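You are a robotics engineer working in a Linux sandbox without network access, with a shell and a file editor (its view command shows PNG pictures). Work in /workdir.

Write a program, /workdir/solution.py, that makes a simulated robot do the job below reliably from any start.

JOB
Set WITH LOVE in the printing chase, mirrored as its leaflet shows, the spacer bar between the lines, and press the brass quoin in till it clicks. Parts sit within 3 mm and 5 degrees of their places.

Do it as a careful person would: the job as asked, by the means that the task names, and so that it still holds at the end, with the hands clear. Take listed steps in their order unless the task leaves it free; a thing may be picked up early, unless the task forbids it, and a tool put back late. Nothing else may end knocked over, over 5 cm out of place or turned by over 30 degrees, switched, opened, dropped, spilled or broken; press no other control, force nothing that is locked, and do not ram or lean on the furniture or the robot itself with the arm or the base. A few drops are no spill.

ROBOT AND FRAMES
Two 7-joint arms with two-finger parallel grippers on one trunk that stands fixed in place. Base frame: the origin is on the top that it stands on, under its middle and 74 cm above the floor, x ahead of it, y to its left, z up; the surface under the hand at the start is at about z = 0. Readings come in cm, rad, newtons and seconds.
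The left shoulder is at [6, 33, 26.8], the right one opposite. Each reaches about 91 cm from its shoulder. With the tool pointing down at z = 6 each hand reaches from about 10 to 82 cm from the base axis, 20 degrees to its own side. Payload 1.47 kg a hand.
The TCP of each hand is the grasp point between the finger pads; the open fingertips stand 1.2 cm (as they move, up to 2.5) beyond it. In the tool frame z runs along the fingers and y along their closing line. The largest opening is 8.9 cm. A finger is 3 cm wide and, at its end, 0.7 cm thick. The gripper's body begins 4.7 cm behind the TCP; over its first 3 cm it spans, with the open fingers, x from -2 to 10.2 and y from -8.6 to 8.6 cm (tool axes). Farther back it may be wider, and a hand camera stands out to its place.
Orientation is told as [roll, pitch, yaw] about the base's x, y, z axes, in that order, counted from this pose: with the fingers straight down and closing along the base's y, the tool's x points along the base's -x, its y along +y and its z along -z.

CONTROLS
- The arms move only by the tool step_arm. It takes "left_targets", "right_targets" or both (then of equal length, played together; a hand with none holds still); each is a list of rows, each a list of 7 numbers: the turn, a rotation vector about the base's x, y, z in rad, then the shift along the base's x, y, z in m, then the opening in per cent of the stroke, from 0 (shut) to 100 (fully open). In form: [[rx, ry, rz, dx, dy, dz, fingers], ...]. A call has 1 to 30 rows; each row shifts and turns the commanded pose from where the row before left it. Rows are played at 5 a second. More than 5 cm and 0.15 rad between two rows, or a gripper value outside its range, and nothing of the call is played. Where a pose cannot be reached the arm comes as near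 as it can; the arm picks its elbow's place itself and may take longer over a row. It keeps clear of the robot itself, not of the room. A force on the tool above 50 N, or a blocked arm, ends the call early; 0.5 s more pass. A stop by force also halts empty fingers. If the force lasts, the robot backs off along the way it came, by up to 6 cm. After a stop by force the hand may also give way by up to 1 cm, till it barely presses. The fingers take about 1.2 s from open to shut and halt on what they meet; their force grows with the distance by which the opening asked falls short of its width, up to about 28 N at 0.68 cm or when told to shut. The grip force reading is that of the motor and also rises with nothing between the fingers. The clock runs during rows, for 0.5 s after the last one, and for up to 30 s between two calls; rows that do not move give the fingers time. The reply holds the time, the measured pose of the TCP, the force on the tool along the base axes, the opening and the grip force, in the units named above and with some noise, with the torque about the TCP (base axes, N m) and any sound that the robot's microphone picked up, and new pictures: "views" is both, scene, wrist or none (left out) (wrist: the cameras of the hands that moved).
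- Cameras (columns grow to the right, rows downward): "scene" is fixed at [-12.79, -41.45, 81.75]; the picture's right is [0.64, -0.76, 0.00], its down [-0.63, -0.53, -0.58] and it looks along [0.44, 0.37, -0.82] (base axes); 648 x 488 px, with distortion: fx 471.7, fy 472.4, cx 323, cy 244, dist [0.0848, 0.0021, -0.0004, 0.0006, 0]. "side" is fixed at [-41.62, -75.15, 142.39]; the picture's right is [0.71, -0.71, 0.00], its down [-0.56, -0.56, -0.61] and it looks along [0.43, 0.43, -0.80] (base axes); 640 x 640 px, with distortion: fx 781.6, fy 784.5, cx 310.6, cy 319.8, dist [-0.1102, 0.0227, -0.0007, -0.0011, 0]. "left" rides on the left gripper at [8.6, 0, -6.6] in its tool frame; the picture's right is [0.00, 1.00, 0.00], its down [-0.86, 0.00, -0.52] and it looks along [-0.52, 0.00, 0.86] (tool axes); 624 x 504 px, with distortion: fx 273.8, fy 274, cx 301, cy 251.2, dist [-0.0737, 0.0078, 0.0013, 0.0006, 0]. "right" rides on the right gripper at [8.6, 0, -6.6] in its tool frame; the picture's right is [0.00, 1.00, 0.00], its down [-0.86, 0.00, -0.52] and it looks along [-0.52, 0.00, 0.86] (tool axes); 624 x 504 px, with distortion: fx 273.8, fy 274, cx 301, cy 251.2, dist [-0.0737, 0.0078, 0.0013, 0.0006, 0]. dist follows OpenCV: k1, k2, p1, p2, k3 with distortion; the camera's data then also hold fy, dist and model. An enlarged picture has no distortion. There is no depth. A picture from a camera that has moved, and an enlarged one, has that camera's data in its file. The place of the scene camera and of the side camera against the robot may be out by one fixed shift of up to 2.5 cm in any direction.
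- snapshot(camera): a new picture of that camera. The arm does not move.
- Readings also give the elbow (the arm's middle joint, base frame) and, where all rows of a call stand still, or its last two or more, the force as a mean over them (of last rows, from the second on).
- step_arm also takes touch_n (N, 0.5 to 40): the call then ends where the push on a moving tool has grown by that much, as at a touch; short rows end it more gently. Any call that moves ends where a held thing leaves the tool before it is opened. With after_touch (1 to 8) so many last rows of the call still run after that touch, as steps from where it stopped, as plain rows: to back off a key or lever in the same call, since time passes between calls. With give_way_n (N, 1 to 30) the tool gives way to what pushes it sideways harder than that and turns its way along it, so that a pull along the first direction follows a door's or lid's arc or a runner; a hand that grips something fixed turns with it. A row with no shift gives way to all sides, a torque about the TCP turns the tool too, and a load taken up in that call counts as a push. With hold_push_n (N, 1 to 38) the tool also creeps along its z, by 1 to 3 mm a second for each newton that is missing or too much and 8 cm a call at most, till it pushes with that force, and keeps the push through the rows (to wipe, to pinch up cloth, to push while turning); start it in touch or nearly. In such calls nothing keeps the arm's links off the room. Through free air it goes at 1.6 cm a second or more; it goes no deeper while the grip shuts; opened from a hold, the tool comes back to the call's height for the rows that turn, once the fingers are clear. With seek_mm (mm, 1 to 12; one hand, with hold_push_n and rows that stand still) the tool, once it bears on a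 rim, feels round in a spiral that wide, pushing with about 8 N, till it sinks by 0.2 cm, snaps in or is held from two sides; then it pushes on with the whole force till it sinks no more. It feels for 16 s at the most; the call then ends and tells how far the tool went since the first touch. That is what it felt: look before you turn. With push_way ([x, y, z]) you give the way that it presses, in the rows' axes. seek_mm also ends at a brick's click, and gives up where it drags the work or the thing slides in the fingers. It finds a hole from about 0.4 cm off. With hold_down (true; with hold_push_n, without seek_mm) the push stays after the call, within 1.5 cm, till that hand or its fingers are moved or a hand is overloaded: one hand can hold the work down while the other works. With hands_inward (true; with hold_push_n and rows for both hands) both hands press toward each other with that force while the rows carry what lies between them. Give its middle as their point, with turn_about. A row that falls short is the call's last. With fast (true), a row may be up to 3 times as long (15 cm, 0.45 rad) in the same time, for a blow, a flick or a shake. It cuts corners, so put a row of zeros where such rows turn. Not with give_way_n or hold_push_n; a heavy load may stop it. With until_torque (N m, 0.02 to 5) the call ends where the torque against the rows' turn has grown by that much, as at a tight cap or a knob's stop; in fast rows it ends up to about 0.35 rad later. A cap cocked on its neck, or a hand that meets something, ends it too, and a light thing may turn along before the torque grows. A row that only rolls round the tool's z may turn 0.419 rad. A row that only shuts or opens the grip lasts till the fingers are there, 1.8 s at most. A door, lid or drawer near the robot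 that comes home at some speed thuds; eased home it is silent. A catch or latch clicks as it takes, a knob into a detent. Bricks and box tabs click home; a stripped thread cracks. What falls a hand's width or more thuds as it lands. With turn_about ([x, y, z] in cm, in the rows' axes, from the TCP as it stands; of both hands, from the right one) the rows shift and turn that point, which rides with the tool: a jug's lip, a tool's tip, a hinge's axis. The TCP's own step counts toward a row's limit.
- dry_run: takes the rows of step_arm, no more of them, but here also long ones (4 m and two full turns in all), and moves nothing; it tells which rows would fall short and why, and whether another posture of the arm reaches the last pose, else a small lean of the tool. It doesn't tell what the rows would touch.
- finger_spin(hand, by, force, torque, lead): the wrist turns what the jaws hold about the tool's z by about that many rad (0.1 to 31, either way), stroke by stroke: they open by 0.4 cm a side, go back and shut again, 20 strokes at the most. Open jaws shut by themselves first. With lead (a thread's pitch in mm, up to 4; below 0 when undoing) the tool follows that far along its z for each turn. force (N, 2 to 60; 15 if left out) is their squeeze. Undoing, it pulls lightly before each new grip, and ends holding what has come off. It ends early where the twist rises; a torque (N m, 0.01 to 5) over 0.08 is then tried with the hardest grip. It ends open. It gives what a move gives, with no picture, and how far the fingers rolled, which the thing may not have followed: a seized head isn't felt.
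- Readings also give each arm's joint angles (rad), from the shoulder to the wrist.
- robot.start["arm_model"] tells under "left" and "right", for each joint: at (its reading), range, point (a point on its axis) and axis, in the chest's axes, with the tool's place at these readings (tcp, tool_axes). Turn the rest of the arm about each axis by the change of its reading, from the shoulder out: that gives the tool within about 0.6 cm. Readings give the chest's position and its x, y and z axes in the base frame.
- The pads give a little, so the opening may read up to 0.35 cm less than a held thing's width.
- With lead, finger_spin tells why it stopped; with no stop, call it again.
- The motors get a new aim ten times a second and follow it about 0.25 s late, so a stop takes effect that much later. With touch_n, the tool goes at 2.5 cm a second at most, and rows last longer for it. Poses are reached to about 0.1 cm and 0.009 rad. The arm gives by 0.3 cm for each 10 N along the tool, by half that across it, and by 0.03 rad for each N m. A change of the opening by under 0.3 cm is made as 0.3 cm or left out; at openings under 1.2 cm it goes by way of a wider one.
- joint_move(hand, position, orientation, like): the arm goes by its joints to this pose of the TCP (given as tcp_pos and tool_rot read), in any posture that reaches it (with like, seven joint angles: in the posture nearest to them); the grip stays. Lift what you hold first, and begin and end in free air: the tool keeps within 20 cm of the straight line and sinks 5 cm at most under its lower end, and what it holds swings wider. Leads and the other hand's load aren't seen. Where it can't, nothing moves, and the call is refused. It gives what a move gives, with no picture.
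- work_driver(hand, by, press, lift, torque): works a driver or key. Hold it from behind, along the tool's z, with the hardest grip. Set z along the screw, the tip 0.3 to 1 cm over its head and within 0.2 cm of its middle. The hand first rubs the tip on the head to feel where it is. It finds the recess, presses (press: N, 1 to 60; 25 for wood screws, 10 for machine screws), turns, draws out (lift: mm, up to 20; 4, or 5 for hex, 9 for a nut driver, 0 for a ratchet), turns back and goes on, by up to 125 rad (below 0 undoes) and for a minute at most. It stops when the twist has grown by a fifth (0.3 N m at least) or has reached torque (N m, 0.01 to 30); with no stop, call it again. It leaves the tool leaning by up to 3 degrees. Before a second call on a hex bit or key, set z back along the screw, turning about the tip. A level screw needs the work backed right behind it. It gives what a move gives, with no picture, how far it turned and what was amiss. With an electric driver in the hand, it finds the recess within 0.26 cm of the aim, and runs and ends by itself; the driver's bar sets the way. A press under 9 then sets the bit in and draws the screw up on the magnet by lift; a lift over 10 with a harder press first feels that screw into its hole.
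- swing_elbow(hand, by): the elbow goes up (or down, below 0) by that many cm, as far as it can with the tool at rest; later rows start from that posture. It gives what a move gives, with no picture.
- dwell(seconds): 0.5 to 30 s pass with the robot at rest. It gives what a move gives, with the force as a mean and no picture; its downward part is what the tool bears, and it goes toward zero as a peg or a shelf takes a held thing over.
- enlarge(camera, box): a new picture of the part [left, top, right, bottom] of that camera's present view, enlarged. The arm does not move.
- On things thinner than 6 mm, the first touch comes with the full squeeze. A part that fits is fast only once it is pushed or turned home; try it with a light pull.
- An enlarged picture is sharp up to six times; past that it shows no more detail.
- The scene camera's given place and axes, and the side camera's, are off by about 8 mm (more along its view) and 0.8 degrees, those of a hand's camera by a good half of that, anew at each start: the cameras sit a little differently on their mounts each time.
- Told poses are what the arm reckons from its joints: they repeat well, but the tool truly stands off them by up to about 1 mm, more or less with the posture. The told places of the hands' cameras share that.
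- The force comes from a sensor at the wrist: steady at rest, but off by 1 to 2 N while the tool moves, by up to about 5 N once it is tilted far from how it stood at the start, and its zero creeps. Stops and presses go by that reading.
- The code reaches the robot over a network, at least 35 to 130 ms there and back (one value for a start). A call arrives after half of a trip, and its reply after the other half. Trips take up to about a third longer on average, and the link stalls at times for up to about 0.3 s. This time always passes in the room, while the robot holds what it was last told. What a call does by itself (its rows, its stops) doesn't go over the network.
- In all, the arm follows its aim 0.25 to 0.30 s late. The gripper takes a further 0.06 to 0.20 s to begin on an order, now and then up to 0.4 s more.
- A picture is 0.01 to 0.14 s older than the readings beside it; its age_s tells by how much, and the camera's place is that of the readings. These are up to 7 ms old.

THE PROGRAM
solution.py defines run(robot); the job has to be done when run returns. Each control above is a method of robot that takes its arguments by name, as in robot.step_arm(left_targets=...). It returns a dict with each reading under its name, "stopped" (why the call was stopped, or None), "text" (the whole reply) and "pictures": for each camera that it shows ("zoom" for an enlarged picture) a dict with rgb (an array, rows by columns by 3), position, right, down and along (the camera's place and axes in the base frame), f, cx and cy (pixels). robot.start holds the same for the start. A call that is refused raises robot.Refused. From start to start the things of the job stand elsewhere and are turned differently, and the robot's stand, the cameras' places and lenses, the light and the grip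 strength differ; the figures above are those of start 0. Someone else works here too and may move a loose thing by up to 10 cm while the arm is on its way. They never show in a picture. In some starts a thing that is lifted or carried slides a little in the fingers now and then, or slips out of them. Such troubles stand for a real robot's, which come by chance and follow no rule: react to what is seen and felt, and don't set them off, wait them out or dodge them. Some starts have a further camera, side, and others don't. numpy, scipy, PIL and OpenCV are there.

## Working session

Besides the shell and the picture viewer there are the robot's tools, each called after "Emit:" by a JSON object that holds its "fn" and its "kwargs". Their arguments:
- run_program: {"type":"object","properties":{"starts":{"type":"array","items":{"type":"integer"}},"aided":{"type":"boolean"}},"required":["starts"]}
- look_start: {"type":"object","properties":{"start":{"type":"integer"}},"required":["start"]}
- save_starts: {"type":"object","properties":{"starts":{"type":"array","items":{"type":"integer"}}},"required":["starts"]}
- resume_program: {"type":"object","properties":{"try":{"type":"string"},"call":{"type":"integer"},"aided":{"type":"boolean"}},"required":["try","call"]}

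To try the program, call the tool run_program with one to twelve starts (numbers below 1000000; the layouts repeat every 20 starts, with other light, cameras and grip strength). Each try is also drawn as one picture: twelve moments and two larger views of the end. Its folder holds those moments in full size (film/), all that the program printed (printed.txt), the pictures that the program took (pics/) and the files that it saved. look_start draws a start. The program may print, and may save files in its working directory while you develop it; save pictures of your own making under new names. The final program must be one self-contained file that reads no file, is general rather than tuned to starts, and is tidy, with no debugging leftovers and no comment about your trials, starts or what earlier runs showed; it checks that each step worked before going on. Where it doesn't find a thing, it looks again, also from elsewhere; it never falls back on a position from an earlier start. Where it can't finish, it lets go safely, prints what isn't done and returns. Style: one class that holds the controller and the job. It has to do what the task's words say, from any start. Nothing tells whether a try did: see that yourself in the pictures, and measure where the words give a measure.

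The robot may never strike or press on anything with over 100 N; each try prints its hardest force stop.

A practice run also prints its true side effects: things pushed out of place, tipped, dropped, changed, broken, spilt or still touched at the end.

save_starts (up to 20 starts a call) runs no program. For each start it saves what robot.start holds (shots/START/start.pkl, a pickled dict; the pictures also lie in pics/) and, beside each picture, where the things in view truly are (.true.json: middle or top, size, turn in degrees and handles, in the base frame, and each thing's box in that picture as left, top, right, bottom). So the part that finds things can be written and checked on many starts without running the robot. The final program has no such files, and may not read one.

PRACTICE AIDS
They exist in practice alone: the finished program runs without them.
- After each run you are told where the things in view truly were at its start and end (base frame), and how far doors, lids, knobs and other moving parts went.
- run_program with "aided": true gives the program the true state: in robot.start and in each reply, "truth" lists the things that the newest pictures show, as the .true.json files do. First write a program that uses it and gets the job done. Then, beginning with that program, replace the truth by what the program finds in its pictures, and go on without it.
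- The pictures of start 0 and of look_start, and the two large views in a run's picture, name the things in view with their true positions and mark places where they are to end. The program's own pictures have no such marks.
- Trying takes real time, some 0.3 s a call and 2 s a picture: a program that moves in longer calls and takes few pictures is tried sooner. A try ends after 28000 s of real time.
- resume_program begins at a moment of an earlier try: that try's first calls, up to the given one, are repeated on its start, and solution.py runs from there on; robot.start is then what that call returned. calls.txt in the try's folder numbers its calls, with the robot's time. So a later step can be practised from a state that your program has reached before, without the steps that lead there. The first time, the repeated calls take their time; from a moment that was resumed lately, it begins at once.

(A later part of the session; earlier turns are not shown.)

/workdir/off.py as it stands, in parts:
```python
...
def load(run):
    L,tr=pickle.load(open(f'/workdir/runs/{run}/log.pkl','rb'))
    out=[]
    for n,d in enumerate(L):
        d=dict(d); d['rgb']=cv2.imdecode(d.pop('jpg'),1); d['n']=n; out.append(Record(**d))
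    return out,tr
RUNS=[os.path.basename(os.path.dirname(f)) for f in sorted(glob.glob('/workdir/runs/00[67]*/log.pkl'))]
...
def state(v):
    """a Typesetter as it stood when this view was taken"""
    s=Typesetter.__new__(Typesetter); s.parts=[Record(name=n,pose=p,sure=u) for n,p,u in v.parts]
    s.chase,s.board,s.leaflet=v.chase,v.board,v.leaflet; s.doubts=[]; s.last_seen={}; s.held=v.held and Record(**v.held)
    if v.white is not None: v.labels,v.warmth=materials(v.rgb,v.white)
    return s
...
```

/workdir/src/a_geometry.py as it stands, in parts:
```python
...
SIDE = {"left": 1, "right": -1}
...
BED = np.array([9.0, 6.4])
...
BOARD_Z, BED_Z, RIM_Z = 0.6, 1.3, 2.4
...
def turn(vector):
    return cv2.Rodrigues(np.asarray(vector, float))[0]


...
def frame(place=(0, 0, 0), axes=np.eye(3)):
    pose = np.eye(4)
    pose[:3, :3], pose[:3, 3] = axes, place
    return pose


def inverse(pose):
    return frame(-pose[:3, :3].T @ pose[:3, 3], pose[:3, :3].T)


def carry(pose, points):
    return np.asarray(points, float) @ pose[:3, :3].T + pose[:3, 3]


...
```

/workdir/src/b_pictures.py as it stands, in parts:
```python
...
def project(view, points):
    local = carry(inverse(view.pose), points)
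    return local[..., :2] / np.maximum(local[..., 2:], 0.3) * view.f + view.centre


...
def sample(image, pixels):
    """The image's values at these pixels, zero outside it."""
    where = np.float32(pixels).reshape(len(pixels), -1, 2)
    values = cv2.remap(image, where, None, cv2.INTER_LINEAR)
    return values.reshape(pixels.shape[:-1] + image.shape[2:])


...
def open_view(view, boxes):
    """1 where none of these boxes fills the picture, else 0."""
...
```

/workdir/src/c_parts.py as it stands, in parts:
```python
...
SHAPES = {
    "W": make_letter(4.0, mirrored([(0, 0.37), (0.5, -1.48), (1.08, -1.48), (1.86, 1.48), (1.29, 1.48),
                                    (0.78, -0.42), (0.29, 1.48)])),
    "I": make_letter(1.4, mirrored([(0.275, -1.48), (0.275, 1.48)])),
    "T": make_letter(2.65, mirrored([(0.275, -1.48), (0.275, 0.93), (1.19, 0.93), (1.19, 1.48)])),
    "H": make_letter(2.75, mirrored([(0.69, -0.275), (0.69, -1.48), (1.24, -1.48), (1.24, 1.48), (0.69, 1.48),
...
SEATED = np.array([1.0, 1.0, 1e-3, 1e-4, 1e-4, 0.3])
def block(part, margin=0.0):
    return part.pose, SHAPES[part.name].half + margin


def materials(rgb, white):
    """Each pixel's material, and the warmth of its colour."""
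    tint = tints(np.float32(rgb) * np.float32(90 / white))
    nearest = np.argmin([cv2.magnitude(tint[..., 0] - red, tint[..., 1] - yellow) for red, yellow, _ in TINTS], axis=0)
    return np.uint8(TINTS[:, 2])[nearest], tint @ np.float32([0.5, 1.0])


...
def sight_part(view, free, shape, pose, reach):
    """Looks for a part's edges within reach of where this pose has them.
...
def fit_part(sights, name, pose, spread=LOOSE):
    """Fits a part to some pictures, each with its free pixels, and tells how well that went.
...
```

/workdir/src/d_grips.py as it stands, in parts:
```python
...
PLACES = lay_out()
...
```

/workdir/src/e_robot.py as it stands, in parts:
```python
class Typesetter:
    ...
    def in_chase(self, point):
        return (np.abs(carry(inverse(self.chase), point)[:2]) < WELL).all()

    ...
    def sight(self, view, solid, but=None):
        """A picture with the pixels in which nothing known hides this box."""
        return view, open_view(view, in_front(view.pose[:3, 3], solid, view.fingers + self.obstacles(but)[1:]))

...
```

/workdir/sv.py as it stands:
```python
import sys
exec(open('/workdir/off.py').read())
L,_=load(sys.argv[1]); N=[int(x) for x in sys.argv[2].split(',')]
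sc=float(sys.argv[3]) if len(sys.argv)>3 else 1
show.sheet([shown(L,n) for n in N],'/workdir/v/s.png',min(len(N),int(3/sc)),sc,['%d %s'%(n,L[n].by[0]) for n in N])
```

```bash
cd /workdir; sed -n '/advance T/,$p' runs/009_start142/printed.txt | cut -c1-175 | head -90
```

```text
 185.4  advance T
 185.4   plan <T [ 19.86 -12.43   1.75] yaw -85.8 tilt 0.0> (right, <aim3 open 4.8 gap 0.80 grip [-0.43  0.    2.55]>, [27.3   3.56  2.4 ] yaw -89.8 tilt 0.2)
 193.8   move True  at [15.16 -5.    4.21] miss [ 0.01 -0.04 -0.09 -0.3   0.21  0.12] F [0.0, -0.1, 0.2] open 4.88
 198.5   held #66 True (np.True_, array([-0.09,  0.04, -0.03,  0.01, -1.71, -0.27])) open 3.19
 198.5   set_in right [0. 0. 0.] yaw 0.0 tilt 0.0
 201.8    held #67 True (np.True_, array([ 0.01,  0.  , -0.04, -0.  ,  0.14, -0.12])) open 3.19
 201.8    chase #68 True [24.85  3.01  0.01] yaw -89.9 tilt 0.2
 206.7    move True  at [-1.41  2.11  5.11] miss [-0.05  0.02  0.02  0.    0.    0.06] F [0.1, 0.0, 0.2] open 3.19
 207.9    move True  at [-1.4   2.52  5.11] miss [-0.08  0.01  0.02 -0.11  0.    0.  ] F [-0.9, -0.1, 0.6] open 3.19
 209.1    move True  at [-0.98  2.54  5.09] miss [-0.06  0.08  0.    0.11  0.06  0.06] F [-1.6, 1.8, 0.0] open 3.19
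 210.1    move True  at [-0.98  2.54  5.07] miss [-0.06  0.08  0.13  0.11  0.06  0.06] F [-2.5, 2.3, 1.7] open 3.19
 210.1    let_go right
 214.6     chase #69 True [24.88  3.   -0.03] yaw -89.8 tilt 0.1
 214.6     recheck #70 I off [0.08 0.01 0.   0.06 0.01 0.04]
 214.6     recheck #71 T off [ 0.05  0.02  0.    0.06  0.01 -0.15]
 214.6   -> True
 214.6  advance H
 214.6   park right
 223.1   plan <H [29.12 35.76  1.75] yaw -134.9 tilt 0.0> (left, <aim3 open 4.8 gap 0.80 grip [ 0.38 -0.    2.55]>, [27.33  6.27  2.42] yaw 90.2 tilt 0.1)
 232.2   move True  at [-32.36   4.12   4.34] miss [ 0.08 -0.03 -0.   -0.16  0.08  0.02] F [-0.8, 0.1, 0.1] open 4.88
 237.4   recheck #76 LOST <H [29.09 35.67  1.75] yaw -135.0 tilt 0.0>
 237.4  advance H
 237.4   survey [29.09 35.67  1.75] 26 16
 245.1    note #82 <H [26.84 27.2   1.75] yaw -137.6 tilt 0.0> share 1.00
 245.1   plan <H [26.84 27.2   1.75] yaw -137.6 tilt 0.0> (left, <aim3 open 4.8 gap 0.80 grip [ 0.38 -0.    2.55]>, [27.33  6.27  2.42] yaw 90.2 tilt 0.1)
 257.6   move True  at [-23.88   1.81   4.36] miss [ 0.04 -0.05  0.03  0.4  -0.18  0.24] F [-0.6, -0.1, 0.3] open 4.88
 262.4   held #85 True (np.True_, array([-0.05, -0.05, -0.02, -0.18,  0.03,  0.06])) open 3.19
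 262.4   set_in left [0. 0. 0.] yaw 180.0 tilt 0.0
 268.1    held #86 True (np.True_, array([ 0.15,  0.08, -0.06, -0.17,  0.09,  0.03])) open 3.19
 268.1    chase #87 True [25.01  2.88  0.03] yaw -90.1 tilt 0.3
 272.9    move True  at [-4.11  2.1   5.09] miss [ 0.02 -0.02  0.01  0.    0.    0.  ] F [-0.4, 0.2, -0.1] open 3.19
 274.1    move True  at [-4.09  2.46  5.04] miss [-0.08 -0.04 -0.04  0.06  0.23  0.  ] F [-3.3, 0.0, 0.4] open 3.19
 275.3    move True  at [-3.75  2.45  5.05] miss [-0.09  0.16 -0.02  0.23  0.34  0.12] F [-5.1, 3.7, 2.5] open 3.19
 276.3    move True  at [-3.72  2.45  5.04] miss [-0.09  0.13  0.12  0.17  0.23  0.06] F [-4.4, 5.8, 5.5] open 3.19
 276.3    let_go left
 281.8     chase #88 True [25.01  2.87 -0.  ] yaw -90.0 tilt 0.2
 281.8     recheck #89 T off [-0.31 -0.01  0.04  0.48 12.87  0.56]
 281.8     recheck #90 H off [-0.1   0.   -0.    0.15 -0.19  0.  ]
 281.8   -> True
 281.8  advance T
 281.8   plan <H [27.48  6.22  2.45] yaw 90.0 tilt 0.0> (left, <aim0 open 4.8 gap 0.56 grip [0.  0.  2.8]>, [25.84 21.01  1.75] yaw 90.0 tilt 0.0)
 289.7   recheck #92 W off [-0.05  0.01  0.02  0.15 -0.18 -0.1 ]
 289.7   recheck #93 I off [-0.08 -0.01  0.01  0.15 -0.18  0.02]
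 289.7   recheck #94 T off [-0.33 -0.01  0.02 -0.13 12.08  0.79]
 289.7   recheck #95 H off [-0.13  0.01 -0.    0.15 -0.18 -0.02]
 294.4   move True  at [-3.44  2.4   5.24] miss [-0.07  0.04 -0.01  0.23 -0.11 -0.18] F [-0.2, 0.3, 0.1] open 4.88
 299.1   held #97 True (np.True_, array([ 0.  ,  0.01, -0.05, -0.11,  0.71,  0.06])) open 3.19
 299.1   set_aside left [25.84 21.01  1.75] yaw 90.0 tilt 0.0
 302.5    held #98 True (np.True_, array([ 0.02,  0.  ,  0.01, -0.05,  0.04,  0.05])) open 3.19
 307.3    move False stopped in row 12 (left hand at [-18.12   0.84   4.47] miss [ 0.07 -0.08  0.21  0.    0.    0.  ] F [-0.7, 0.3, 0.6] open 3.19
 308.5    let_go left
 313.4     note #101 <T [25.86 18.17  1.75] yaw -90.2 tilt 0.0> share 1.00
 313.4  advance T
 313.4   plan <T [25.86 18.17  1.75] yaw -90.2 tilt 0.0> (left, <aim3 open 4.8 gap 0.78 grip [-0.43  0.    2.55]>, [27.47  3.41  2.44] yaw -90.0 tilt 0.2)
 322.0   move True  at [-15.72   0.87   4.27] miss [ 0.01 -0.02  0.01 -0.   -0.11  0.12] F [-0.4, 0.1, 0.1] open 4.88
 326.6   held #105 True (np.True_, array([ 0.01, -0.02, -0.1 ,  0.06, -0.22,  0.01])) open 3.19
 326.6   set_in left [0. 0. 0.] yaw 0.0 tilt 0.0
 329.7    held #106 True (np.True_, array([ 0.02,  0.02,  0.02, -0.02,  0.26, -0.03])) open 3.19
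 329.7    chase #107 True [25.    2.89  0.03] yaw -90.0 tilt 0.4
 334.6    move True  at [-1.3   2.09  5.01] miss [ 0.06 -0.05 -0.06  0.    0.    0.  ] F [-0.6, 0.1, -0.3] open 3.19
 335.9    move True  at [-1.42  2.46  5.  ] miss [-0.1   0.07 -0.07  0.06  0.23  0.11] F [-2.8, 0.2, 0.5] open 3.19
 337.1    move True  at [-0.97  2.46  5.01] miss [-0.1   0.18 -0.06  0.28  0.29  0.12] F [-4.6, 4.0, 2.8] open 3.19
 338.1    move True  at [-0.95  2.46  5.  ] miss [-0.1   0.16  0.08  0.28  0.29  0.  ] F [-5.9, 4.8, 5.7] open 3.19
 338.1    let_go left
 343.5     chase #108 True [25.04  2.92  0.01] yaw -90.0 tilt 0.3
 343.5     recheck #109 I off [-0.06 -0.07  0.02  0.22 -0.26 -0.01]
 343.5     recheck #110 T off [-0.26 -0.01  0.03  0.56 10.04  0.44]
 343.5   -> True
 343.5  advance T
 343.5   plan <T [27.5   3.71  2.49] yaw -89.6 tilt 10.4> (left, <aim3 open 4.8 gap 0.27 grip [-1.    0.    2.55]>, [27.51  3.45  2.46] yaw -90.0 tilt 0.3)
 347.3   recheck #112 W off [-0.01 -0.03  0.03  0.22 -0.25 -0.04]
 347.3   recheck #113 I off [-0.02 -0.08  0.02  0.22 -0.25 -0.03]
 347.3   recheck #114 T off [-0.22 -0.02 -0.03  0.22  7.43  0.55]
 352.5   move True  at [-1.42  2.51  5.02] miss [ 0.09 -0.01 -0.06  0.18 -0.14 -0.04] F [-0.3, 0.3, -0.2] open 4.88
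 357.1   held #117 True (np.True_, array([ 0.15, -0.03, -0.02,  0.15,  7.42,  0.1 ])) open 3.19
 357.1   set_in left [0. 0. 0.] yaw 0.0 tilt 0.0
 359.3    held #118 True (np.True_, array([ 0.  , -0.02, -0.02,  0.08, -0.02,  0.03])) open 3.19
 359.3    chase #119 True [25.03  2.88  0.02] yaw -90.1 tilt 0.3
 364.1    move True  at [-1.76  2.07  5.13] miss [-0.04  0.02  0.01  0.    0.    0.  ] F [-0.2, 0.1, -0.4] open 3.19
 365.3    move True  at [-1.71  2.44  5.09] miss [-0.07 -0.03 -0.03 -0.    0.11  0.02] F [-2.7, 0.2, -0.2] open 3.19
 366.5    move True  at [-1.41  2.45  5.07] miss [-0.06  0.18 -0.04  0.17  0.06  0.18] F [-2.6, 2.9, 2.0] open 3.19
 366.5    let_go left
 371.4     chase #120 True [25.03  2.88  0.01] yaw -90.1 tilt 0.3
 371.4     recheck #121 I off [-0.06 -0.06  0.01  0.18 -0.23  0.03]
 371.4     recheck #122 T off [-0.26  0.   -0.05  0.07  7.84  0.56]
 371.4   -> True
 371.4  advance T
 371.4   plan <T [27.49  3.67  2.41] yaw -89.5 tilt 8.1> (left, <aim3 open 4.8 gap 0.20 grip [-1.    0.    2.55]>, [27.49  3.41  2.46] yaw -90.1 tilt 0.3)
 374.9   recheck #124 W off [-0.07 -0.01  0.02  0.18 -0.23 -0.07]
 374.9   recheck #125 I off [-0.09 -0.06  0.01  0.18 -0.23  0.01]
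```

```bash
cd /workdir && sed -n '/advance spacer/,$p' runs/009_start4/printed.txt | cut -c1-175 | grep -v "recheck #.* off" | head -50; echo; sed -n '/advance I/,$p' runs/009_start7/printed.txt | cut -c1-175 | grep -v "move True" | head -48; python3 sv.py 009_start142 89,94,110 1
```

```text
 693.9  advance spacer
 693.9   park left
 701.9   plan <spacer [ 40.03 -18.98   1.3 ] yaw 90.5 tilt 0.0> (right, <aim3 open 3.2 gap 0.49 grip [0.   0.   2.25]>, [29.96  2.26  1.95] yaw 90.4 tilt 0.2)
 710.9   move True  at [22.04 10.    3.61] miss [ 0.02  0.02 -0.07 -0.11 -0.23 -0.  ] F [-0.3, -0.3, 0.4] open 3.23
 715.4   held #235 True (np.True_, array([ 0.02,  0.  , -0.19, -0.01, -0.63,  0.22])) open 1.6
 715.4   set_in right [0. 0. 0.] yaw 180.0 tilt 0.0
 719.7    held #236 True (np.True_, array([-0.  , -0.01, -0.01, -0.03, -0.3 ,  0.08])) open 1.6
 719.7    chase #237 True [30.08  3.    0.06] yaw -90.0 tilt 0.5
 719.7   -> False
 719.7   set_aside right
 723.7    held #238 True (np.True_, array([-0.01,  0.01, -0.04, -0.04, -0.07, -0.05])) open 1.6
 730.9    move False stopped in row 12 (right han at [19.95  6.99  3.44] miss [ 0.07  0.04  0.33 -0.4   0.   -0.11] F [-0.6, -0.3, 1.2] open 1.6
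 732.1    let_go right
 736.6  advance spacer
 736.6   plan <spacer [ 37.1 -17.    1.3] yaw 89.6 tilt 0.0> (right, <aim3 open 3.2 gap 0.49 grip [0.   0.   2.25]>, [30.13  2.25  2.06] yaw 90.0 tilt 0.5)
 743.3   move True  at [19.95  7.01  3.5 ] miss [-0.01  0.03 -0.04 -0.28  0.   -0.04] F [-0.5, -0.1, 0.7] open 3.23
 747.8   held #243 True (np.True_, array([-0.05,  0.01, -0.15, -0.01, -0.43,  0.05])) open 1.6
 747.8   set_in right [0. 0. 0.] yaw 180.0 tilt 0.0
 752.0    held #244 True (np.True_, array([ 0.01, -0.01, -0.03, -0.02, -0.15,  0.14])) open 1.6
 752.0    chase #245 True [30.09  3.    0.08] yaw -90.0 tilt 0.6
 752.0   -> False
 752.0   set_aside right
 756.7    held #246 True (np.True_, array([-0.02,  0.01, -0.01, -0.06, -0.34, -0.01])) open 1.6
 762.0    move False stopped in row 12 (right han at [20.04  6.98  3.47] miss [ 0.05 -0.04  0.34 -0.4   0.   -0.06] F [-0.6, -0.2, 1.3] open 1.6
 763.3    let_go right
 767.6  advance spacer
 767.6   plan <spacer [ 37.11 -16.99   1.3 ] yaw 89.9 tilt 0.0> (right, <aim3 open 3.2 gap 0.49 grip [0.   0.   2.25]>, [30.14  2.25  2.08] yaw 90.0 tilt 0.6)
 774.4   move True  at [20.02  7.04  3.48] miss [ 0.06 -0.03 -0.04  0.11  0.23  0.22] F [-0.6, -0.3, 0.4] open 3.2
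 778.9   held #251 True (np.True_, array([-0.06,  0.02, -0.16,  0.01, -1.01,  0.11])) open 1.6
 778.9   set_in right [0. 0. 0.] yaw 180.0 tilt 0.0
 783.0    held #252 True (np.True_, array([-0.02, -0.02, -0.  ,  0.02, -0.02,  0.09])) open 1.6
 783.0    chase #253 True [30.08  2.99  0.06] yaw -90.0 tilt 0.6
 783.0   -> False
 783.0   set_aside right
 787.5    held #254 True (np.True_, array([ 0.05,  0.01, -0.03,  0.03, -0.18, -0.08])) open 1.6
 792.9    move False stopped in row 12 (right han at [20.06  6.96  3.47] miss [ 0.06 -0.03  0.33 -0.23 -0.12 -0.06] F [-0.5, -0.3, 1.1] open 1.6
 794.0    let_go right
 798.3  advance spacer
 798.3   plan <spacer [ 37.07 -17.01   1.3 ] yaw 90.2 tilt 0.0> (right, <aim3 open 3.2 gap 0.49 grip [0.   0.   2.25]>, [30.13  2.25  2.06] yaw 90.0 tilt 0.6)
 805.1   move True  at [19.97  7.    3.48] miss [ 0.03  0.01 -0.05 -0.17 -0.11 -0.09] F [-0.7, -0.4, 0.6] open 3.2
 809.6   held #259 True (np.True_, array([-0.  ,  0.03, -0.16, -0.02, -0.81,  0.02])) open 1.6
 809.6   set_in right [0. 0. 0.] yaw 180.0 tilt 0.0
 813.6    held #260 True (np.True_, array([-0.05, -0.03, -0.02,  0.02, -0.25,  0.06])) open 1.6
 813.6    chase #261 True [30.08  3.01  0.06] yaw -90.0 tilt 0.7
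 813.6   -> False
 813.6   set_aside right
 818.1    held #262 True (np.True_, array([ 0.06,  0.  , -0.01,  0.01,  0.19, -0.05])) open 1.6
 823.2    move False stopped in row 12 (right han at [20.03  6.96  3.49] miss [ 0.07 -0.06  0.34 -0.34  0.06 -0.11] F [-0.8, -0.7, 1.6] open 1.6
 824.4    let_go right
 828.9  advance spacer

 268.4  advance I
 268.4   park left
 275.6   plan <I [ 45.87 -14.95   1.15] yaw 116.4 tilt 0.0> (right, <aim3 open 4.2 gap 0.50 grip [ 1.05 -0.    2.55]>, [32.5   1.57  2.43] yaw 90.1 tilt 0.4)
 290.8   held #73 True (np.True_, array([ 0.1 ,  0.  , -0.04, -0.07,  1.59, -0.09])) open 3.19
 290.8   set_in right [0. 0. 0.] yaw 180.0 tilt 0.0
 294.7    held #74 True (np.True_, array([-0.03,  0.  ,  0.08, -0.08, -1.93, -0.04])) open 3.19
 294.7    chase #75 True [29.97  2.94 -0.  ] yaw -89.9 tilt 0.1
 303.4    let_go right
 308.0     chase #76 True [29.97  2.96  0.  ] yaw -89.9 tilt 0.2
 308.0     recheck #77 W off [ 0.07  0.01  0.01  0.19 -0.03 -0.08]
 308.0     recheck #78 I off [ 0.03  0.03  0.01  0.19 -0.03 -0.07]
 308.0   -> True
 308.0  advance T
 308.0   plan <T [ 28.46 -34.15   1.15] yaw -53.0 tilt 0.0> (right, <aim3 open 4.8 gap 0.80 grip [-0.43  0.    2.55]>, [32.44  3.51  2.44] yaw -89.9 tilt 0.2)
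 323.1   held #82 True (np.True_, array([ 0.02, -0.02, -0.07,  0.07, -0.75, -0.05])) open 3.19
 323.1   set_in right [0. 0. 0.] yaw 0.0 tilt 0.0
 327.8    held #83 True (np.True_, array([-0.02, -0.04,  0.03,  0.14, -0.41, -0.09])) open 3.19
 327.8    chase #84 True [29.98  2.97  0.01] yaw -89.9 tilt 0.2
 336.5    let_go right
 341.1     chase #85 True [30.    2.94  0.01] yaw -89.9 tilt 0.2
 341.1     recheck #86 I off [-0.13 -0.15  0.01  0.2  -0.04  5.38]
 341.1     recheck #87 T off [-0.24 -0.08  0.01  0.2  -0.04  4.36]
 341.1   -> True
 341.1  advance I
 341.1   park right
 353.5   plan <T [32.39  3.74  2.46] yaw -85.5 tilt 0.0> (left, <aim0 open 4.8 gap 0.55 grip [0.  0.  2.8]>, [32.96 26.96  1.75] yaw 90.0 tilt 0.0)
 359.4   recheck #89 W off [-0.11  0.01  0.01  0.2  -0.04  1.06]
 359.4   recheck #90 I off [-0.3  -0.11  0.01  0.2  -0.04  5.38]
 359.4   recheck #91 T off [-0.41 -0.04  0.01  0.2  -0.04  4.24]
 369.1   held #93 True (np.True_, array([-0.16, -0.08, -0.06, -0.02, -1.81, -0.05])) open 3.19
 369.1   set_aside left [32.96 26.96  1.75] yaw 90.0 tilt 0.0
 376.5    held #94 True (np.True_, array([-0.07,  0.13, -0.03, -0.17,  1.83, -0.03])) open 3.19
 381.2    move False stopped in row 12 (left hand at [-23.76   2.96   4.51] miss [-0.03 -0.02  0.26  0.    0.    0.  ] F [0.0, -0.1, 0.8] open 3.19
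 382.5    let_go left
 387.3  advance I
 387.3   plan <I [32.37  1.75  2.46] yaw 95.5 tilt 0.0> (left, <aim3 open 4.8 gap 0.33 grip [ 1.05 -0.    2.55]>, [32.48  1.45  2.45] yaw 90.1 tilt 0.2)
 391.8   recheck #97 W off [-0.18  0.01  0.01  0.2  -0.04  1.12]
 391.8   recheck #98 I off [-0.36 -0.12  0.01  0.2  -0.04  5.38]
 401.0   held #100 True (np.True_, array([-0.05,  0.06, -0.05, -0.02, -0.66, -0.04])) open 3.19
 401.0   set_in left [0. 0. 0.] yaw 180.0 tilt 0.0
 403.2    held #101 True (np.True_, array([ 0.03, -0.01, -0.  ,  0.03,  0.16, -0.09])) open 3.19
 403.2    chase #102 True [30.04  3.03  0.03] yaw -89.9 tilt 0.3
 403.2   -> False
 403.2   set_aside left
 407.0    held #103 True (np.True_, array([-0.03,  0.01,  0.01, -0.14, -0.18,  0.1 ])) open 3.19
 411.7    move False stopped in row 12 (left hand at [-14.93  -5.07   4.15] miss [ 0.01 -0.01  0.19 -0.    0.06  0.  ] F [0.0, 0.0, 0.6] open 3.19
 413.0    let_go left
 417.8  advance I
```

View /workdir/v/s.png

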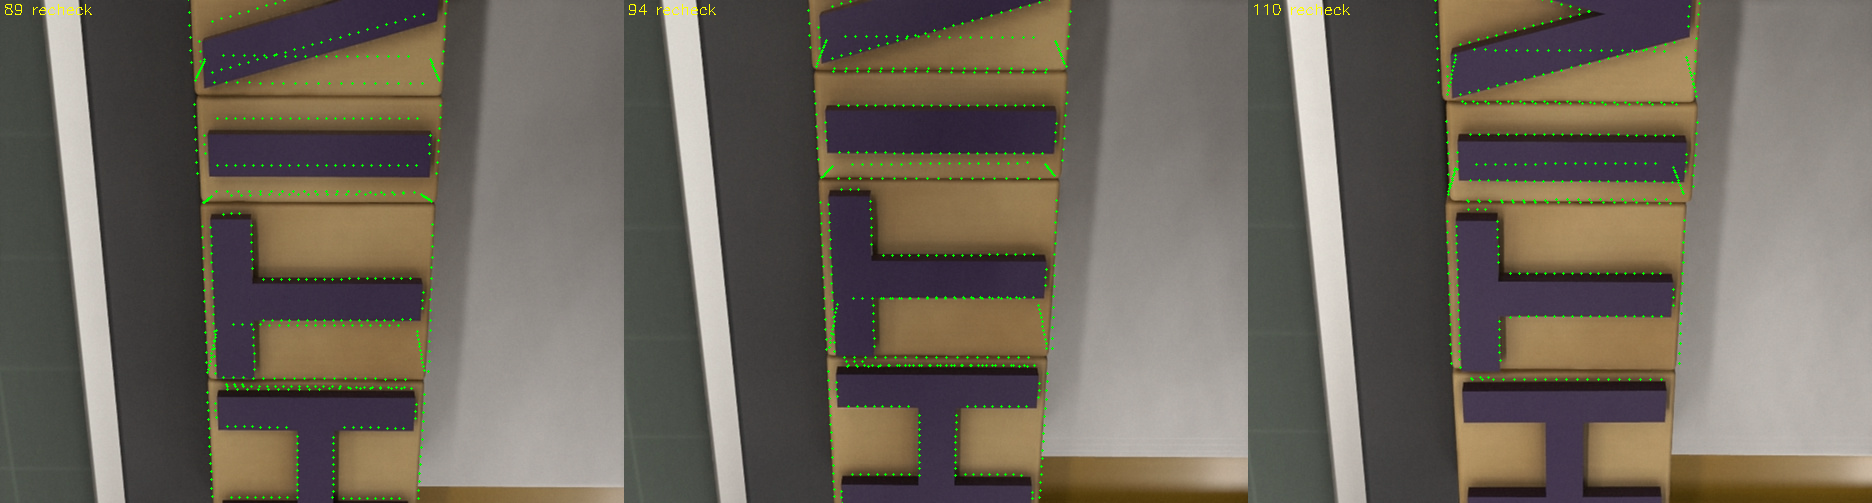

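```bash
cd /workdir && cat > t11.py <<'EOF'
import sys,pickle
exec(open('off.py').read())
def key(n): return n.split()[1].upper() if 'wooden' in n else ('spacer' if 'spacer' in n else 'quoin')
def old():
  for r in RUNS:
    L,tr=load(r)
    ch=tr['iron printing chase']['centre']; chase=frame([ch[0],ch[1],0],turn(-np.pi/2*Z)); white={}
    for hand in SIDE:
        v=[v for v in L if v.by[0]=='run' and v.point is None and v.hand==hand][0]
        g=np.stack(np.meshgrid(np.arange(-30,30,.5),np.arange(-9,13,.5),[.6]),-1).reshape(-1,3); g=g[(np.abs(g[:,:2])>BED+1).any(1)]
        px=project(v,carry(chase,g)); white[hand]=np.median(sample(np.float32(v.rgb),px)[sample(open_view(v,[]),px)>.99],0)
    for v in L:
        if hasattr(v,'truth') and v.truth['tilt']==0:
            t=v.truth; k=key(t['name']); v.labels,v.warmth=materials(v.rgb,white[v.hand])
            z=(0.6 if t['foot_top_z'][0]>.3 else 0)+SHAPES[k].half[2]
            yield k,[(v,open_view(v,[]))],frame((*t['centre'][:2],z),turn(np.radians(t['yaw'])*Z))
def new():
  for run in sys.argv[1:]:
    L,_=load(run)
    for v in L:
        if v.by[0]!='recheck': continue
        s=state(v); me=min(s.parts,key=lambda p:np.linalg.norm(p.pose[:3,3]-v.point))
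        if me.sure and abs(me.pose[2,2])>.9999 and not s.in_chase(me.pose[:3,3]): yield me.name,[s.sight(v,block(me),me)],me.pose
G={}; Zs={}
import itertools
for name,sights,pose in itertools.chain(old(),new()):
    v=sights[0][0]; sh=SHAPES[name]
    f=fit_part(sights,name,pose,SEATED); pose=f.pose
    if not f.found or f.share<.95: continue
    d=np.linalg.norm(v.pose[:3,3]-pose[:3,3])
    f0=fit_part(sights,name,pose); Zs.setdefault(name,[]).append([(f0.pose[2,3]-pose[2,3])/d*100,np.degrees(np.arccos(min(1,abs(f0.pose[2,2]))))])
    sg=sight_part(*sights[0],sh,pose,.12)[0]
    miss=((sg[2]-project(v,carry(pose,sg[1])))*sg[3]).sum(1)*d/v.f
    g={}
    for p,m in zip(sg[1],miss):
        e=[abs(p[0])>sh.half[0]-.01,abs(p[1])>sh.half[1]-.01]
        if any(e): k='B'+'xy'[e[1].item()] if not all(e) else 'Bv'
        else:
            o=sh.outline; a,b=o,np.roll(o,-1,0); t=np.clip(((p[:2]-a)*(b-a)).sum(1)/((b-a)**2).sum(1).clip(1e-9),0,1); k=int(np.linalg.norm(a+t[:,None]*(b-a)-p[:2],axis=1).argmin())
            if name in 'OU': k=k//3*3
        g.setdefault(k,[]).append(m)
    for k,x in g.items():
        if len(x)>1: G.setdefault(name,{}).setdefault(k,[]).append(np.median(x))
for name in G:
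    print(name,'dz%% %.2f tilt %.1f'%tuple(np.median(Zs[name],0)),len(Zs[name]),' '.join('%s:%.3f'%(k,np.median(x)) for k,x in sorted(G[name].items(),key=lambda kx:(isinstance(kx[0],int),kx[0]))))
EOF
python3 t11.py 009_start4 009_start7 009_start142
```

```text
I dz% -0.69 tilt 0.5 44 Bv:-0.021 Bx:0.000 By:-0.011 0:-0.003 1:-0.018 2:-0.000 3:-0.020
V dz% -0.48 tilt 0.7 23 Bv:-0.020 Bx:0.008 By:-0.012 0:-0.004 1:-0.018 2:-0.003 3:-0.005 4:-0.021 5:0.000 6:-0.024
W dz% -0.35 tilt 0.6 19 Bv:-0.020 Bx:0.009 By:-0.012 0:0.006 1:-0.020 2:-0.013 3:-0.013 4:-0.006 5:-0.008 6:-0.013 7:-0.005 8:-0.007 9:-0.013 10:-0.009 11:-0.023 12:0.004
H dz% -0.38 tilt 0.4 40 Bv:-0.020 Bx:0.009 By:-0.012 0:0.001 1:-0.020 2:-0.004 3:-0.019 4:-0.001 5:-0.002 6:0.003 7:-0.018 8:-0.007 9:-0.019 10:0.003 11:-0.001
Y dz% -0.97 tilt 0.7 22 Bv:-0.036 Bx:-0.013 By:-0.011 0:-0.003 1:0.007 2:-0.009 3:-0.003 4:-0.005 5:-0.005 6:0.001 7:0.001 8:-0.029
spacer dz% -0.92 tilt 1.7 45 Bv:-0.017 Bx:-0.002 By:-0.013
U dz% -0.34 tilt 0.5 33 Bv:-0.022 Bx:0.006 By:-0.010 0:-0.012 3:-0.024 6:-0.001 9:0.023 12:0.013 15:0.016 18:0.021 21:-0.005 24:-0.020 27:-0.015
L dz% -0.67 tilt 1.0 18 Bv:-0.022 Bx:-0.001 By:-0.010 0:-0.015 1:-0.008 2:-0.028 3:0.005 4:0.007 5:-0.021
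O dz% -0.38 tilt 0.4 19 Bv:-0.017 Bx:0.003 By:-0.010 0:0.002 3:-0.009 6:-0.009 9:0.002 12:0.001 15:-0.010 18:-0.010 21:0.000 24:-0.009 27:0.006 30:0.014 33:0.000 36:0.001 39:0.005 42:0.010 45:0.003
quoin dz% -0.66 tilt 2.3 18 Bv:-0.026 Bx:-0.046 By:-0.038
T dz% -0.50 tilt 0.6 25 Bv:-0.020 Bx:0.002 By:-0.010 0:-0.001 1:0.007 2:-0.004 3:-0.009 4:-0.006 5:0.006 6:-0.002 7:-0.027
E dz% -0.48 tilt 0.3 12 Bv:-0.022 Bx:0.006 By:-0.009 0:-0.015 1:0.001 2:-0.030 3:-0.007 4:0.014 5:-0.012 6:-0.007 7:0.000 8:-0.005 9:-0.009 10:0.013 11:-0.007
```

```bash
cd /workdir && cat > t12.py <<'EOF'
import sys
exec(open('off.py').read())
for run in ('009_start4','009_start142'):
  L,_=load(run)
  for v in L[40:130]:
    if v.by[0]!='recheck_chase' or v.held: continue
    s=state(L[v.n+1]); state(v); out=''
    for me in s.parts:
      if me.name=='W':
        for w in (v,L[v.n+1]):
            if w is not v and np.linalg.norm(w.point-me.pose[:3,3])>.5: continue
            sights=[s.sight(w,block(me),me)]; lvl=s.chase[2,3]+BED_Z+1.15
            p=me.pose.copy(); p[2,3]=lvl; p[:3,:3]=s.chase[:3,:3]
            f=fit_part(sights,'W',p,SEATED); g=fit_part(sights,'W',f.pose,[1,1,1,1e-4,1e-4,.3])
            out+=' | f %.0f seated %s free-z %s'%(w.f,carry(inverse(s.chase),f.pose[:3,3])-PLACES['W'][:3,3],carry(inverse(s.chase),g.pose[:3,3])-PLACES['W'][:3,3])
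    print(v.n,v.hand[0],carry(inverse(s.chase),v.pose[:3,3]).round(0),out)
EOF
python3 t12.py
```

```text
49 l [13.  2. 19.]  | f 482 seated [-0.054  0.019  0.029] free-z [-0.085  0.018 -0.03 ] | f 1146 seated [-0.069  0.004  0.029] free-z [-0.106  0.006 -0.04 ]
71 l [-8.  3. 19.]  | f 415 seated [0.067 0.007 0.009] free-z [0.049 0.008 0.032] | f 1253 seated [0.078 0.016 0.009] free-z [ 0.111  0.016 -0.033]
81 r [ 7.  3. 20.]  | f 422 seated [-0.042  0.014  0.012] free-z [-0.053  0.012 -0.042]
90 l [ 5.  2. 19.]  | f 352 seated [-0.02   0.009  0.019] free-z [-0.02   0.009  0.045]
51 l [13.  3. 19.]  | f 483 seated [-0.06   0.015  0.029] free-z [-0.076  0.015 -0.001] | f 1157 seated [-0.072  0.005  0.028] free-z [-0.103  0.005 -0.025]
59 r [-8.  2. 20.]  | f 450 seated [ 0.073  0.006 -0.007] free-z [ 0.069  0.007 -0.002] | f 1324 seated [ 0.092  0.02  -0.007] free-z [ 0.129  0.021 -0.056]
69 r [-10.   2.  20.]  | f 462 seated [0.094 0.007 0.002] free-z [0.061 0.007 0.038]
88 l [ 5.  2. 19.]  | f 364 seated [-0.027  0.008  0.02 ] free-z [-0.025  0.009  0.041]
108 l [ 8.  3. 19.]  | f 414 seated [-0.032 -0.002  0.028] free-z [-0.044 -0.003 -0.017]
120 l [ 8.  2. 18.]  | f 381 seated [-0.034 -0.002  0.024] free-z [-0.041 -0.002  0.002]
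```

```bash
cd /workdir && awk '$1>=290 && $1<=342' runs/009_start7/printed.txt | cut -c1-175 | grep "move" ; awk '$1>=100 && $1<=268' runs/009_start7/printed.txt | cut -c1-175 | grep -v "move True" | head -50;  python3 sv.py 009_start7 78,83,87 1
```

```text
 299.8    move True  at [0.01 2.08 5.16] miss [-0.06 -0.06 -0.02  0.    0.    0.  ] F [0.3, 0.2, 0.0] open 3.19
 301.1    move True  at [-0.06  2.47  5.18] miss [-0.09  0.01 -0.   -0.    0.    0.  ] F [0.2, 0.2, 0.0] open 3.19
 302.4    move True  at [0.5  2.46 5.15] miss [-0.09  0.03 -0.03  0.    0.17  0.11] F [-0.5, 0.8, -0.3] open 3.19
 303.4    move True  at [0.48 2.48 5.05] miss [-0.07  0.05  0.02  0.    0.17  0.11] F [-0.3, 0.6, 0.7] open 3.19
 318.6   move True  at [36.78 -1.74  3.73] miss [ 0.09 -0.02  0.02 -0.25 -0.05  0.02] F [0.0, 0.2, 0.2] open 4.84
 332.9    move True  at [-1.31  1.99  5.07] miss [-0.04 -0.08 -0.04  0.    0.    0.  ] F [-0.1, 0.4, 0.0] open 3.19
 334.2    move True  at [-1.31  2.45  5.1 ] miss [-0.05 -0.08 -0.01 -0.    0.11  0.11] F [-2.3, 0.3, 0.4] open 3.19
 335.4    move True  at [-0.87  2.48  5.08] miss [-0.02  0.06 -0.03  0.23  0.06  0.11] F [-2.6, 2.2, -0.5] open 3.19
 336.5    move True  at [-0.87  2.48  5.06] miss [-0.02  0.06  0.1   0.23  0.    0.11] F [-2.7, 2.1, 1.1] open 3.19
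 102.0  survey [28.04 -7.05  0.  ] 35 24
 105.1   note #30 <spacer [ 40.1 -19.1   1.3] yaw 90.1 tilt 0.0> share 1.00
 105.1   note #31 <I [ 45.96 -15.08   1.15] yaw 116.1 tilt 0.0> share 1.00
 105.1   note #32 <U [ 25.02 -19.46   1.75] yaw -88.3 tilt 0.0> share 1.00
 105.1   note #34 <V [ 33.29 -25.19   1.75] yaw 4.4 tilt 0.0> share 1.00
 105.1  survey [ 28.08 -27.05   0.  ] 35 24
 113.7   note #40 <L [ 11.77 -21.26   1.15] yaw 150.7 tilt 0.0> share 1.00
 113.7   note #41 <T [ 28.46 -34.15   1.15] yaw -53.0 tilt 0.0> share 1.00
 113.7  advance W
 113.7   park right
 122.5   plan <W [33.68 34.69  1.75] yaw 114.6 tilt 0.0> (left, <aim3 open 4.8 gap 0.80 grip [0.   0.   2.55]>, [32.48 -1.25  2.45] yaw -89.9 tilt 0.0)
 137.4   held #44 True (np.True_, array([-0.04,  0.1 , -0.1 , -0.25,  0.01, -0.12])) open 3.19
 137.4   set_in left [0. 0. 0.] yaw 0.0 tilt 0.0
 140.4    move False stopped in row 9 (left hand): the held thing left the tool; the comm at [-23.38   3.46   8.67] miss [  1.19  27.15   0.57   0.37   0.07 156.99] F [0.0, 0.
 140.4    travel failed left [32.23 -0.81  8.1 ] yaw -90.0 tilt 0.2
 140.4    held #44 False None open 2.21
 140.4   -> True
 140.4  advance W
 140.4   inspect <T? [46.31 16.78  1.32] yaw 20.3 tilt 90.0>
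 167.5    note #47 <E? [46.32 16.68  1.26] yaw -49.9 tilt 89.5> share 1.00
 167.5   plan <E? [46.32 16.68  1.26] yaw -49.9 tilt 89.5> (left, <aim0 open 4.8 gap 0.61 grip [-2.05  0.    0.  ]>, [32.98 18.96  1.85] yaw 0.0 tilt 90.0)
 188.0   held #50 True (np.True_, array([ 0.  , -0.12,  0.11,  0.01,  1.55,  0.05])) open 3.19
 188.0   set_aside left [32.98 18.96  1.85] yaw 0.0 tilt 90.0
 198.6    held #51 True (np.True_, array([ 0.02,  0.15,  0.01,  0.25, -0.37,  0.09])) open 3.19
 203.4    move False stopped in row 12 (left hand at [-16.12   3.01   3.99] miss [ 0.03 -0.01  0.31  0.    0.    0.  ] F [-0.3, 0.4, 1.3] open 3.19
 204.7    let_go left
 209.2  advance W
 209.2   inspect <E? [33.02 19.    1.85] yaw 86.5 tilt 90.0>
 217.3    note #54 <E [33.02 18.97  1.71] yaw 100.0 tilt 89.2> share 1.00
 217.3  advance W
 217.3   survey [33.52 26.34  0.  ] 26 16
 224.8    note #60 <W [33.62 29.6   1.75] yaw 85.3 tilt 0.0> share 1.00
 224.8   plan <W [33.62 29.6   1.75] yaw 85.3 tilt 0.0> (left, <aim3 open 4.8 gap 0.80 grip [0.   0.   2.55]>, [32.48 -1.25  2.45] yaw -89.9 tilt 0.0)
 245.5   held #64 True (np.True_, array([ 0.05,  0.07, -0.06, -0.12, -0.03, -0.12])) open 3.19
 245.5   set_in left [0. 0. 0.] yaw 0.0 tilt 0.0
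 252.6    held #65 True (np.True_, array([ 0.19, -0.14,  0.19,  0.03,  1.02, -0.13])) open 3.19
 252.6    chase #66 True [30.02  3.03  0.04] yaw -89.7 tilt 0.1
 257.7    move False stopped in row 11 (left hand at [4.07 2.08 5.61] miss [-0.03 -0.04  0.33  0.    0.    0.  ] F [0.4, 0.4, 0.9] open 3.19
 262.6    move False stopped in row 2 (left hand) at [4.45 2.47 5.61] miss [-0.03  0.15  0.47  0.63  0.23  0.23] F [-0.3, 3.7, 1.2] open 3.19
 263.9    let_go left
```

View /workdir/v/s.png

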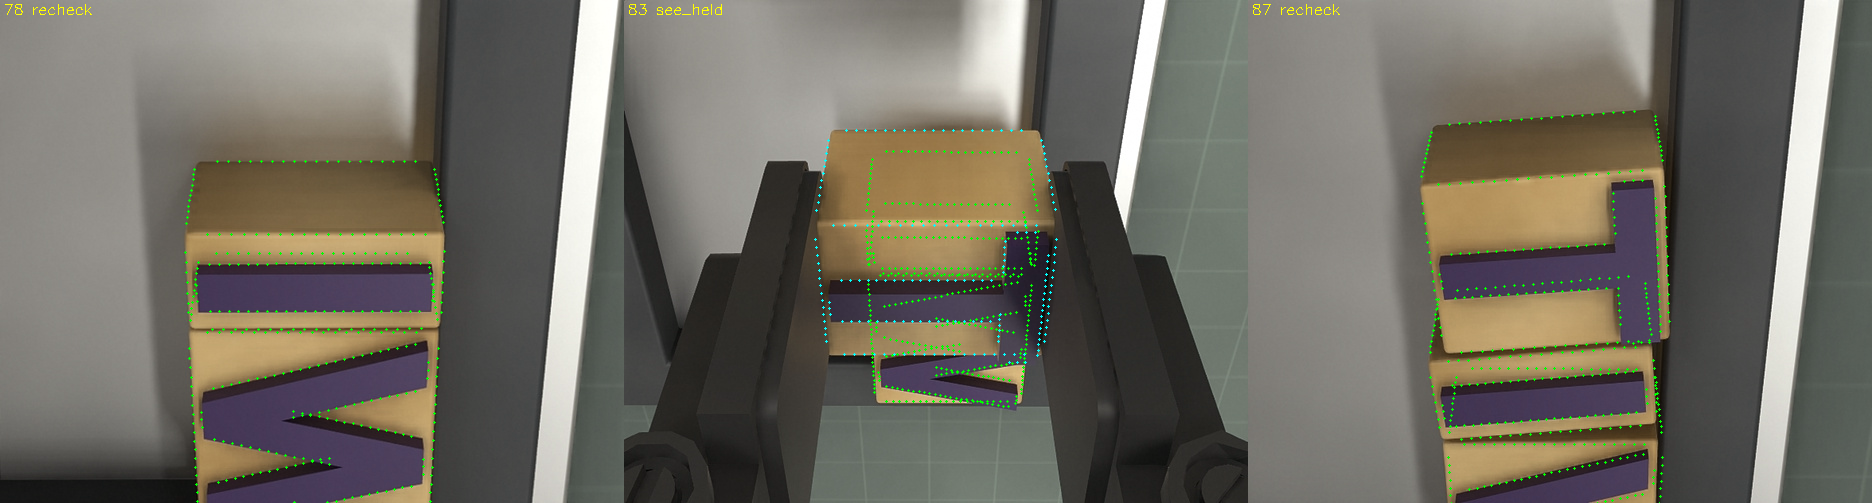

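```bash
cd /workdir && awk '{t=$0; print}' runs/009_start7/calls.txt | sed -n '232,250p' | cut -c1-200
```

```text
232 353.5 s step_arm
233 353.6 s dry_run
234 353.8 s dry_run
235 353.9 s dry_run
236 359.4 s step_arm
237 359.5 s enlarge
238 359.9 s enlarge
239 360.3 s enlarge
240 360.7 s enlarge
241 362.1 s step_arm
242 364.3 s step_arm
243 366.2 s step_arm
244 367.9 s step_arm
245 369.1 s step_arm
246 369.2 s enlarge
247 369.8 s dry_run
248 376.5 s step_arm
249 376.6 s enlarge
250 378.1 s step_arm
```

```bash
cd /workdir && sed -n '216,228p' runs/009_start7/calls.txt | cut -c1-200; cat > solution.py <<'EOF'
import numpy as np, cv2
def run(robot):
    ims=[]
    def shot(tag,r):
        p=robot.enlarge(camera='right',box=[190,130,420,316])['pictures']['zoom']['rgb']
        p=np.ascontiguousarray(p[:,:,::-1]); cv2.putText(p,tag,(5,20),0,.6,(0,255,255),2); ims.append(p)
        print(tag,r['right_tcp_pos'],r['right_tool_rot'],r['right_ft_force'],r['right_torque'],r['right_opening'])
    shot('start',robot.start)
    o=3.79/8.89*100
    shot('open',robot.step_arm(right_targets=[[0,0,0,0,0,0,o]]*3))
    for k in range(3): shot('up%d'%k,robot.step_arm(right_targets=[[0,0,0,0,0,0.008,o],[0,0,0,0,0,0,o]]))
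    shot('wide',robot.step_arm(right_targets=[[0,0,0,0,0,0.02,100]]*2))
    cv2.imwrite('steps.png',np.vstack([np.hstack(ims[:3]),np.hstack(ims[3:])]))
EOF
```

```text
216 327.8 s step_arm
217 327.9 s enlarge
218 328.4 s enlarge
219 329.8 s step_arm
220 332.9 s step_arm
221 334.2 s step_arm
222 335.4 s step_arm
223 336.5 s step_arm
224 337.9 s step_arm
225 339.6 s step_arm
226 341.1 s step_arm
227 341.2 s enlarge
228 341.5 s enlarge
```

Emit:
{"fn": "resume_program", "kwargs": {"try": "009_start7", "call": 223, "aided": true}}

```text
start 7: the program ran to its end; ended at 344 s after 11 calls; force stops 0; side effects: none; picture: runs/010_start7/film.png
truly, at the start (base frame, cm): wooden w letter middle [33.6, 34.5, 1.8], turned 115.0 degrees; wooden i letter middle [45.8, -15.0, 1.2], turned -64.0 degrees; wooden t letter middle [28.5, -34.0, 1.2], turned -53.0 degrees; wooden h letter middle [23.4, 23.9, 1.8], turned -163.0 degrees; wooden l letter middle [11.9, -21.2, 1.2], turned 150.0 degrees; wooden o letter middle [16.7, 7.7, 1.2], turned -117.0 degrees; wooden v letter middle [33.2, -25.0, 1.8], turned 4.0 degrees; wooden e letter middle [46.3, 16.6, 1.3], turned -3.0 degrees; brown spacer bar middle [40.0, -19.0, 1.3], turned -90.0 degrees; brass spring quoin middle [40.0, 25.0, 1.6], turned 0.0 degrees; greeting leaflet middle [59.2, 0.6, 13.3], turned -89.0 degrees; iron printing chase middle [30.0, 3.0, 1.5], turned -90.0 degrees; type project board middle [32.0, 3.0, 0.3], turned -90.0 degrees; wooden u letter middle [25.0, -19.3, 1.8], turned -88.0 degrees; tea towel middle [39.5, -68.6, 1.6], its own corners [[37.0, -61.3, 0.1], [26.7, -70.9, 0.1], [51.2, -73.9, 0.4], [44.3, -57.1, 0.2]], 28% lying open; wooden y letter middle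 [25.0, 32.1, 1.8], turned -89.0 degrees
truly, at the end (base frame, cm): wooden w letter middle [32.4, -1.1, 2.5], turned -89.0 degrees; wooden i letter middle [32.3, 1.7, 2.5], turned -87.0 degrees; wooden t letter middle [32.4, 3.8, 2.5], turned -86.0 degrees; wooden h letter middle [23.4, 23.9, 1.8], turned -163.0 degrees; wooden l letter middle [11.9, -21.2, 1.2], turned 150.0 degrees; wooden o letter middle [16.7, 7.7, 1.2], turned -117.0 degrees; wooden v letter middle [33.2, -25.0, 1.8], turned 4.0 degrees; wooden e letter middle [33.0, 18.9, 1.9], turned -73.0 degrees; brown spacer bar middle [40.0, -19.0, 1.3], turned -90.0 degrees; brass spring quoin middle [40.0, 25.0, 1.6], turned 0.0 degrees; iron printing chase middle [30.0, 3.0, 1.5], turned -90.0 degrees; type project board middle [32.0, 3.0, 0.3], turned -90.0 degrees; wooden u letter middle [25.0, -19.3, 1.8], turned -88.0 degrees; greeting leaflet middle [59.2, 0.6, 13.3], turned -89.0 degrees; wooden y letter middle [25.0, 32.1, 1.8], turned -89.0 degrees; sealed card blank case middle [59.0, 76.0, 4.7], turned -93.0 degrees
start [32.46, 3.83, 5.05] [-0.001, -0.01, -1.569] [-2.7, 2.1, 1.1] [-0.02, 0.11, 0.03] 3.19
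open [32.55, 3.73, 4.96] [-0.005, -0.017, -1.569] [0.0, 1.3, -0.1] [-0.02, -0.01, -0.01] 3.79
up0 [32.54, 3.71, 5.67] [-0.005, -0.019, -1.569] [0.0, 0.4, 0.0] [-0.06, 0.0, 0.0] 3.79
up1 [32.52, 3.7, 6.53] [-0.005, -0.019, -1.569] [0.0, 0.5, -0.4] [-0.08, -0.01, 0.01] 3.79
up2 [32.51, 3.69, 7.4] [-0.004, -0.018, -1.569] [-0.3, 0.2, 0.0] [-0.03, -0.04, 0.01] 3.79
wide [32.54, 3.74, 11.33] [0.002, -0.014, -1.569] [-0.1, 0.1, -0.1] [-0.03, -0.03, -0.01] 8.88
```

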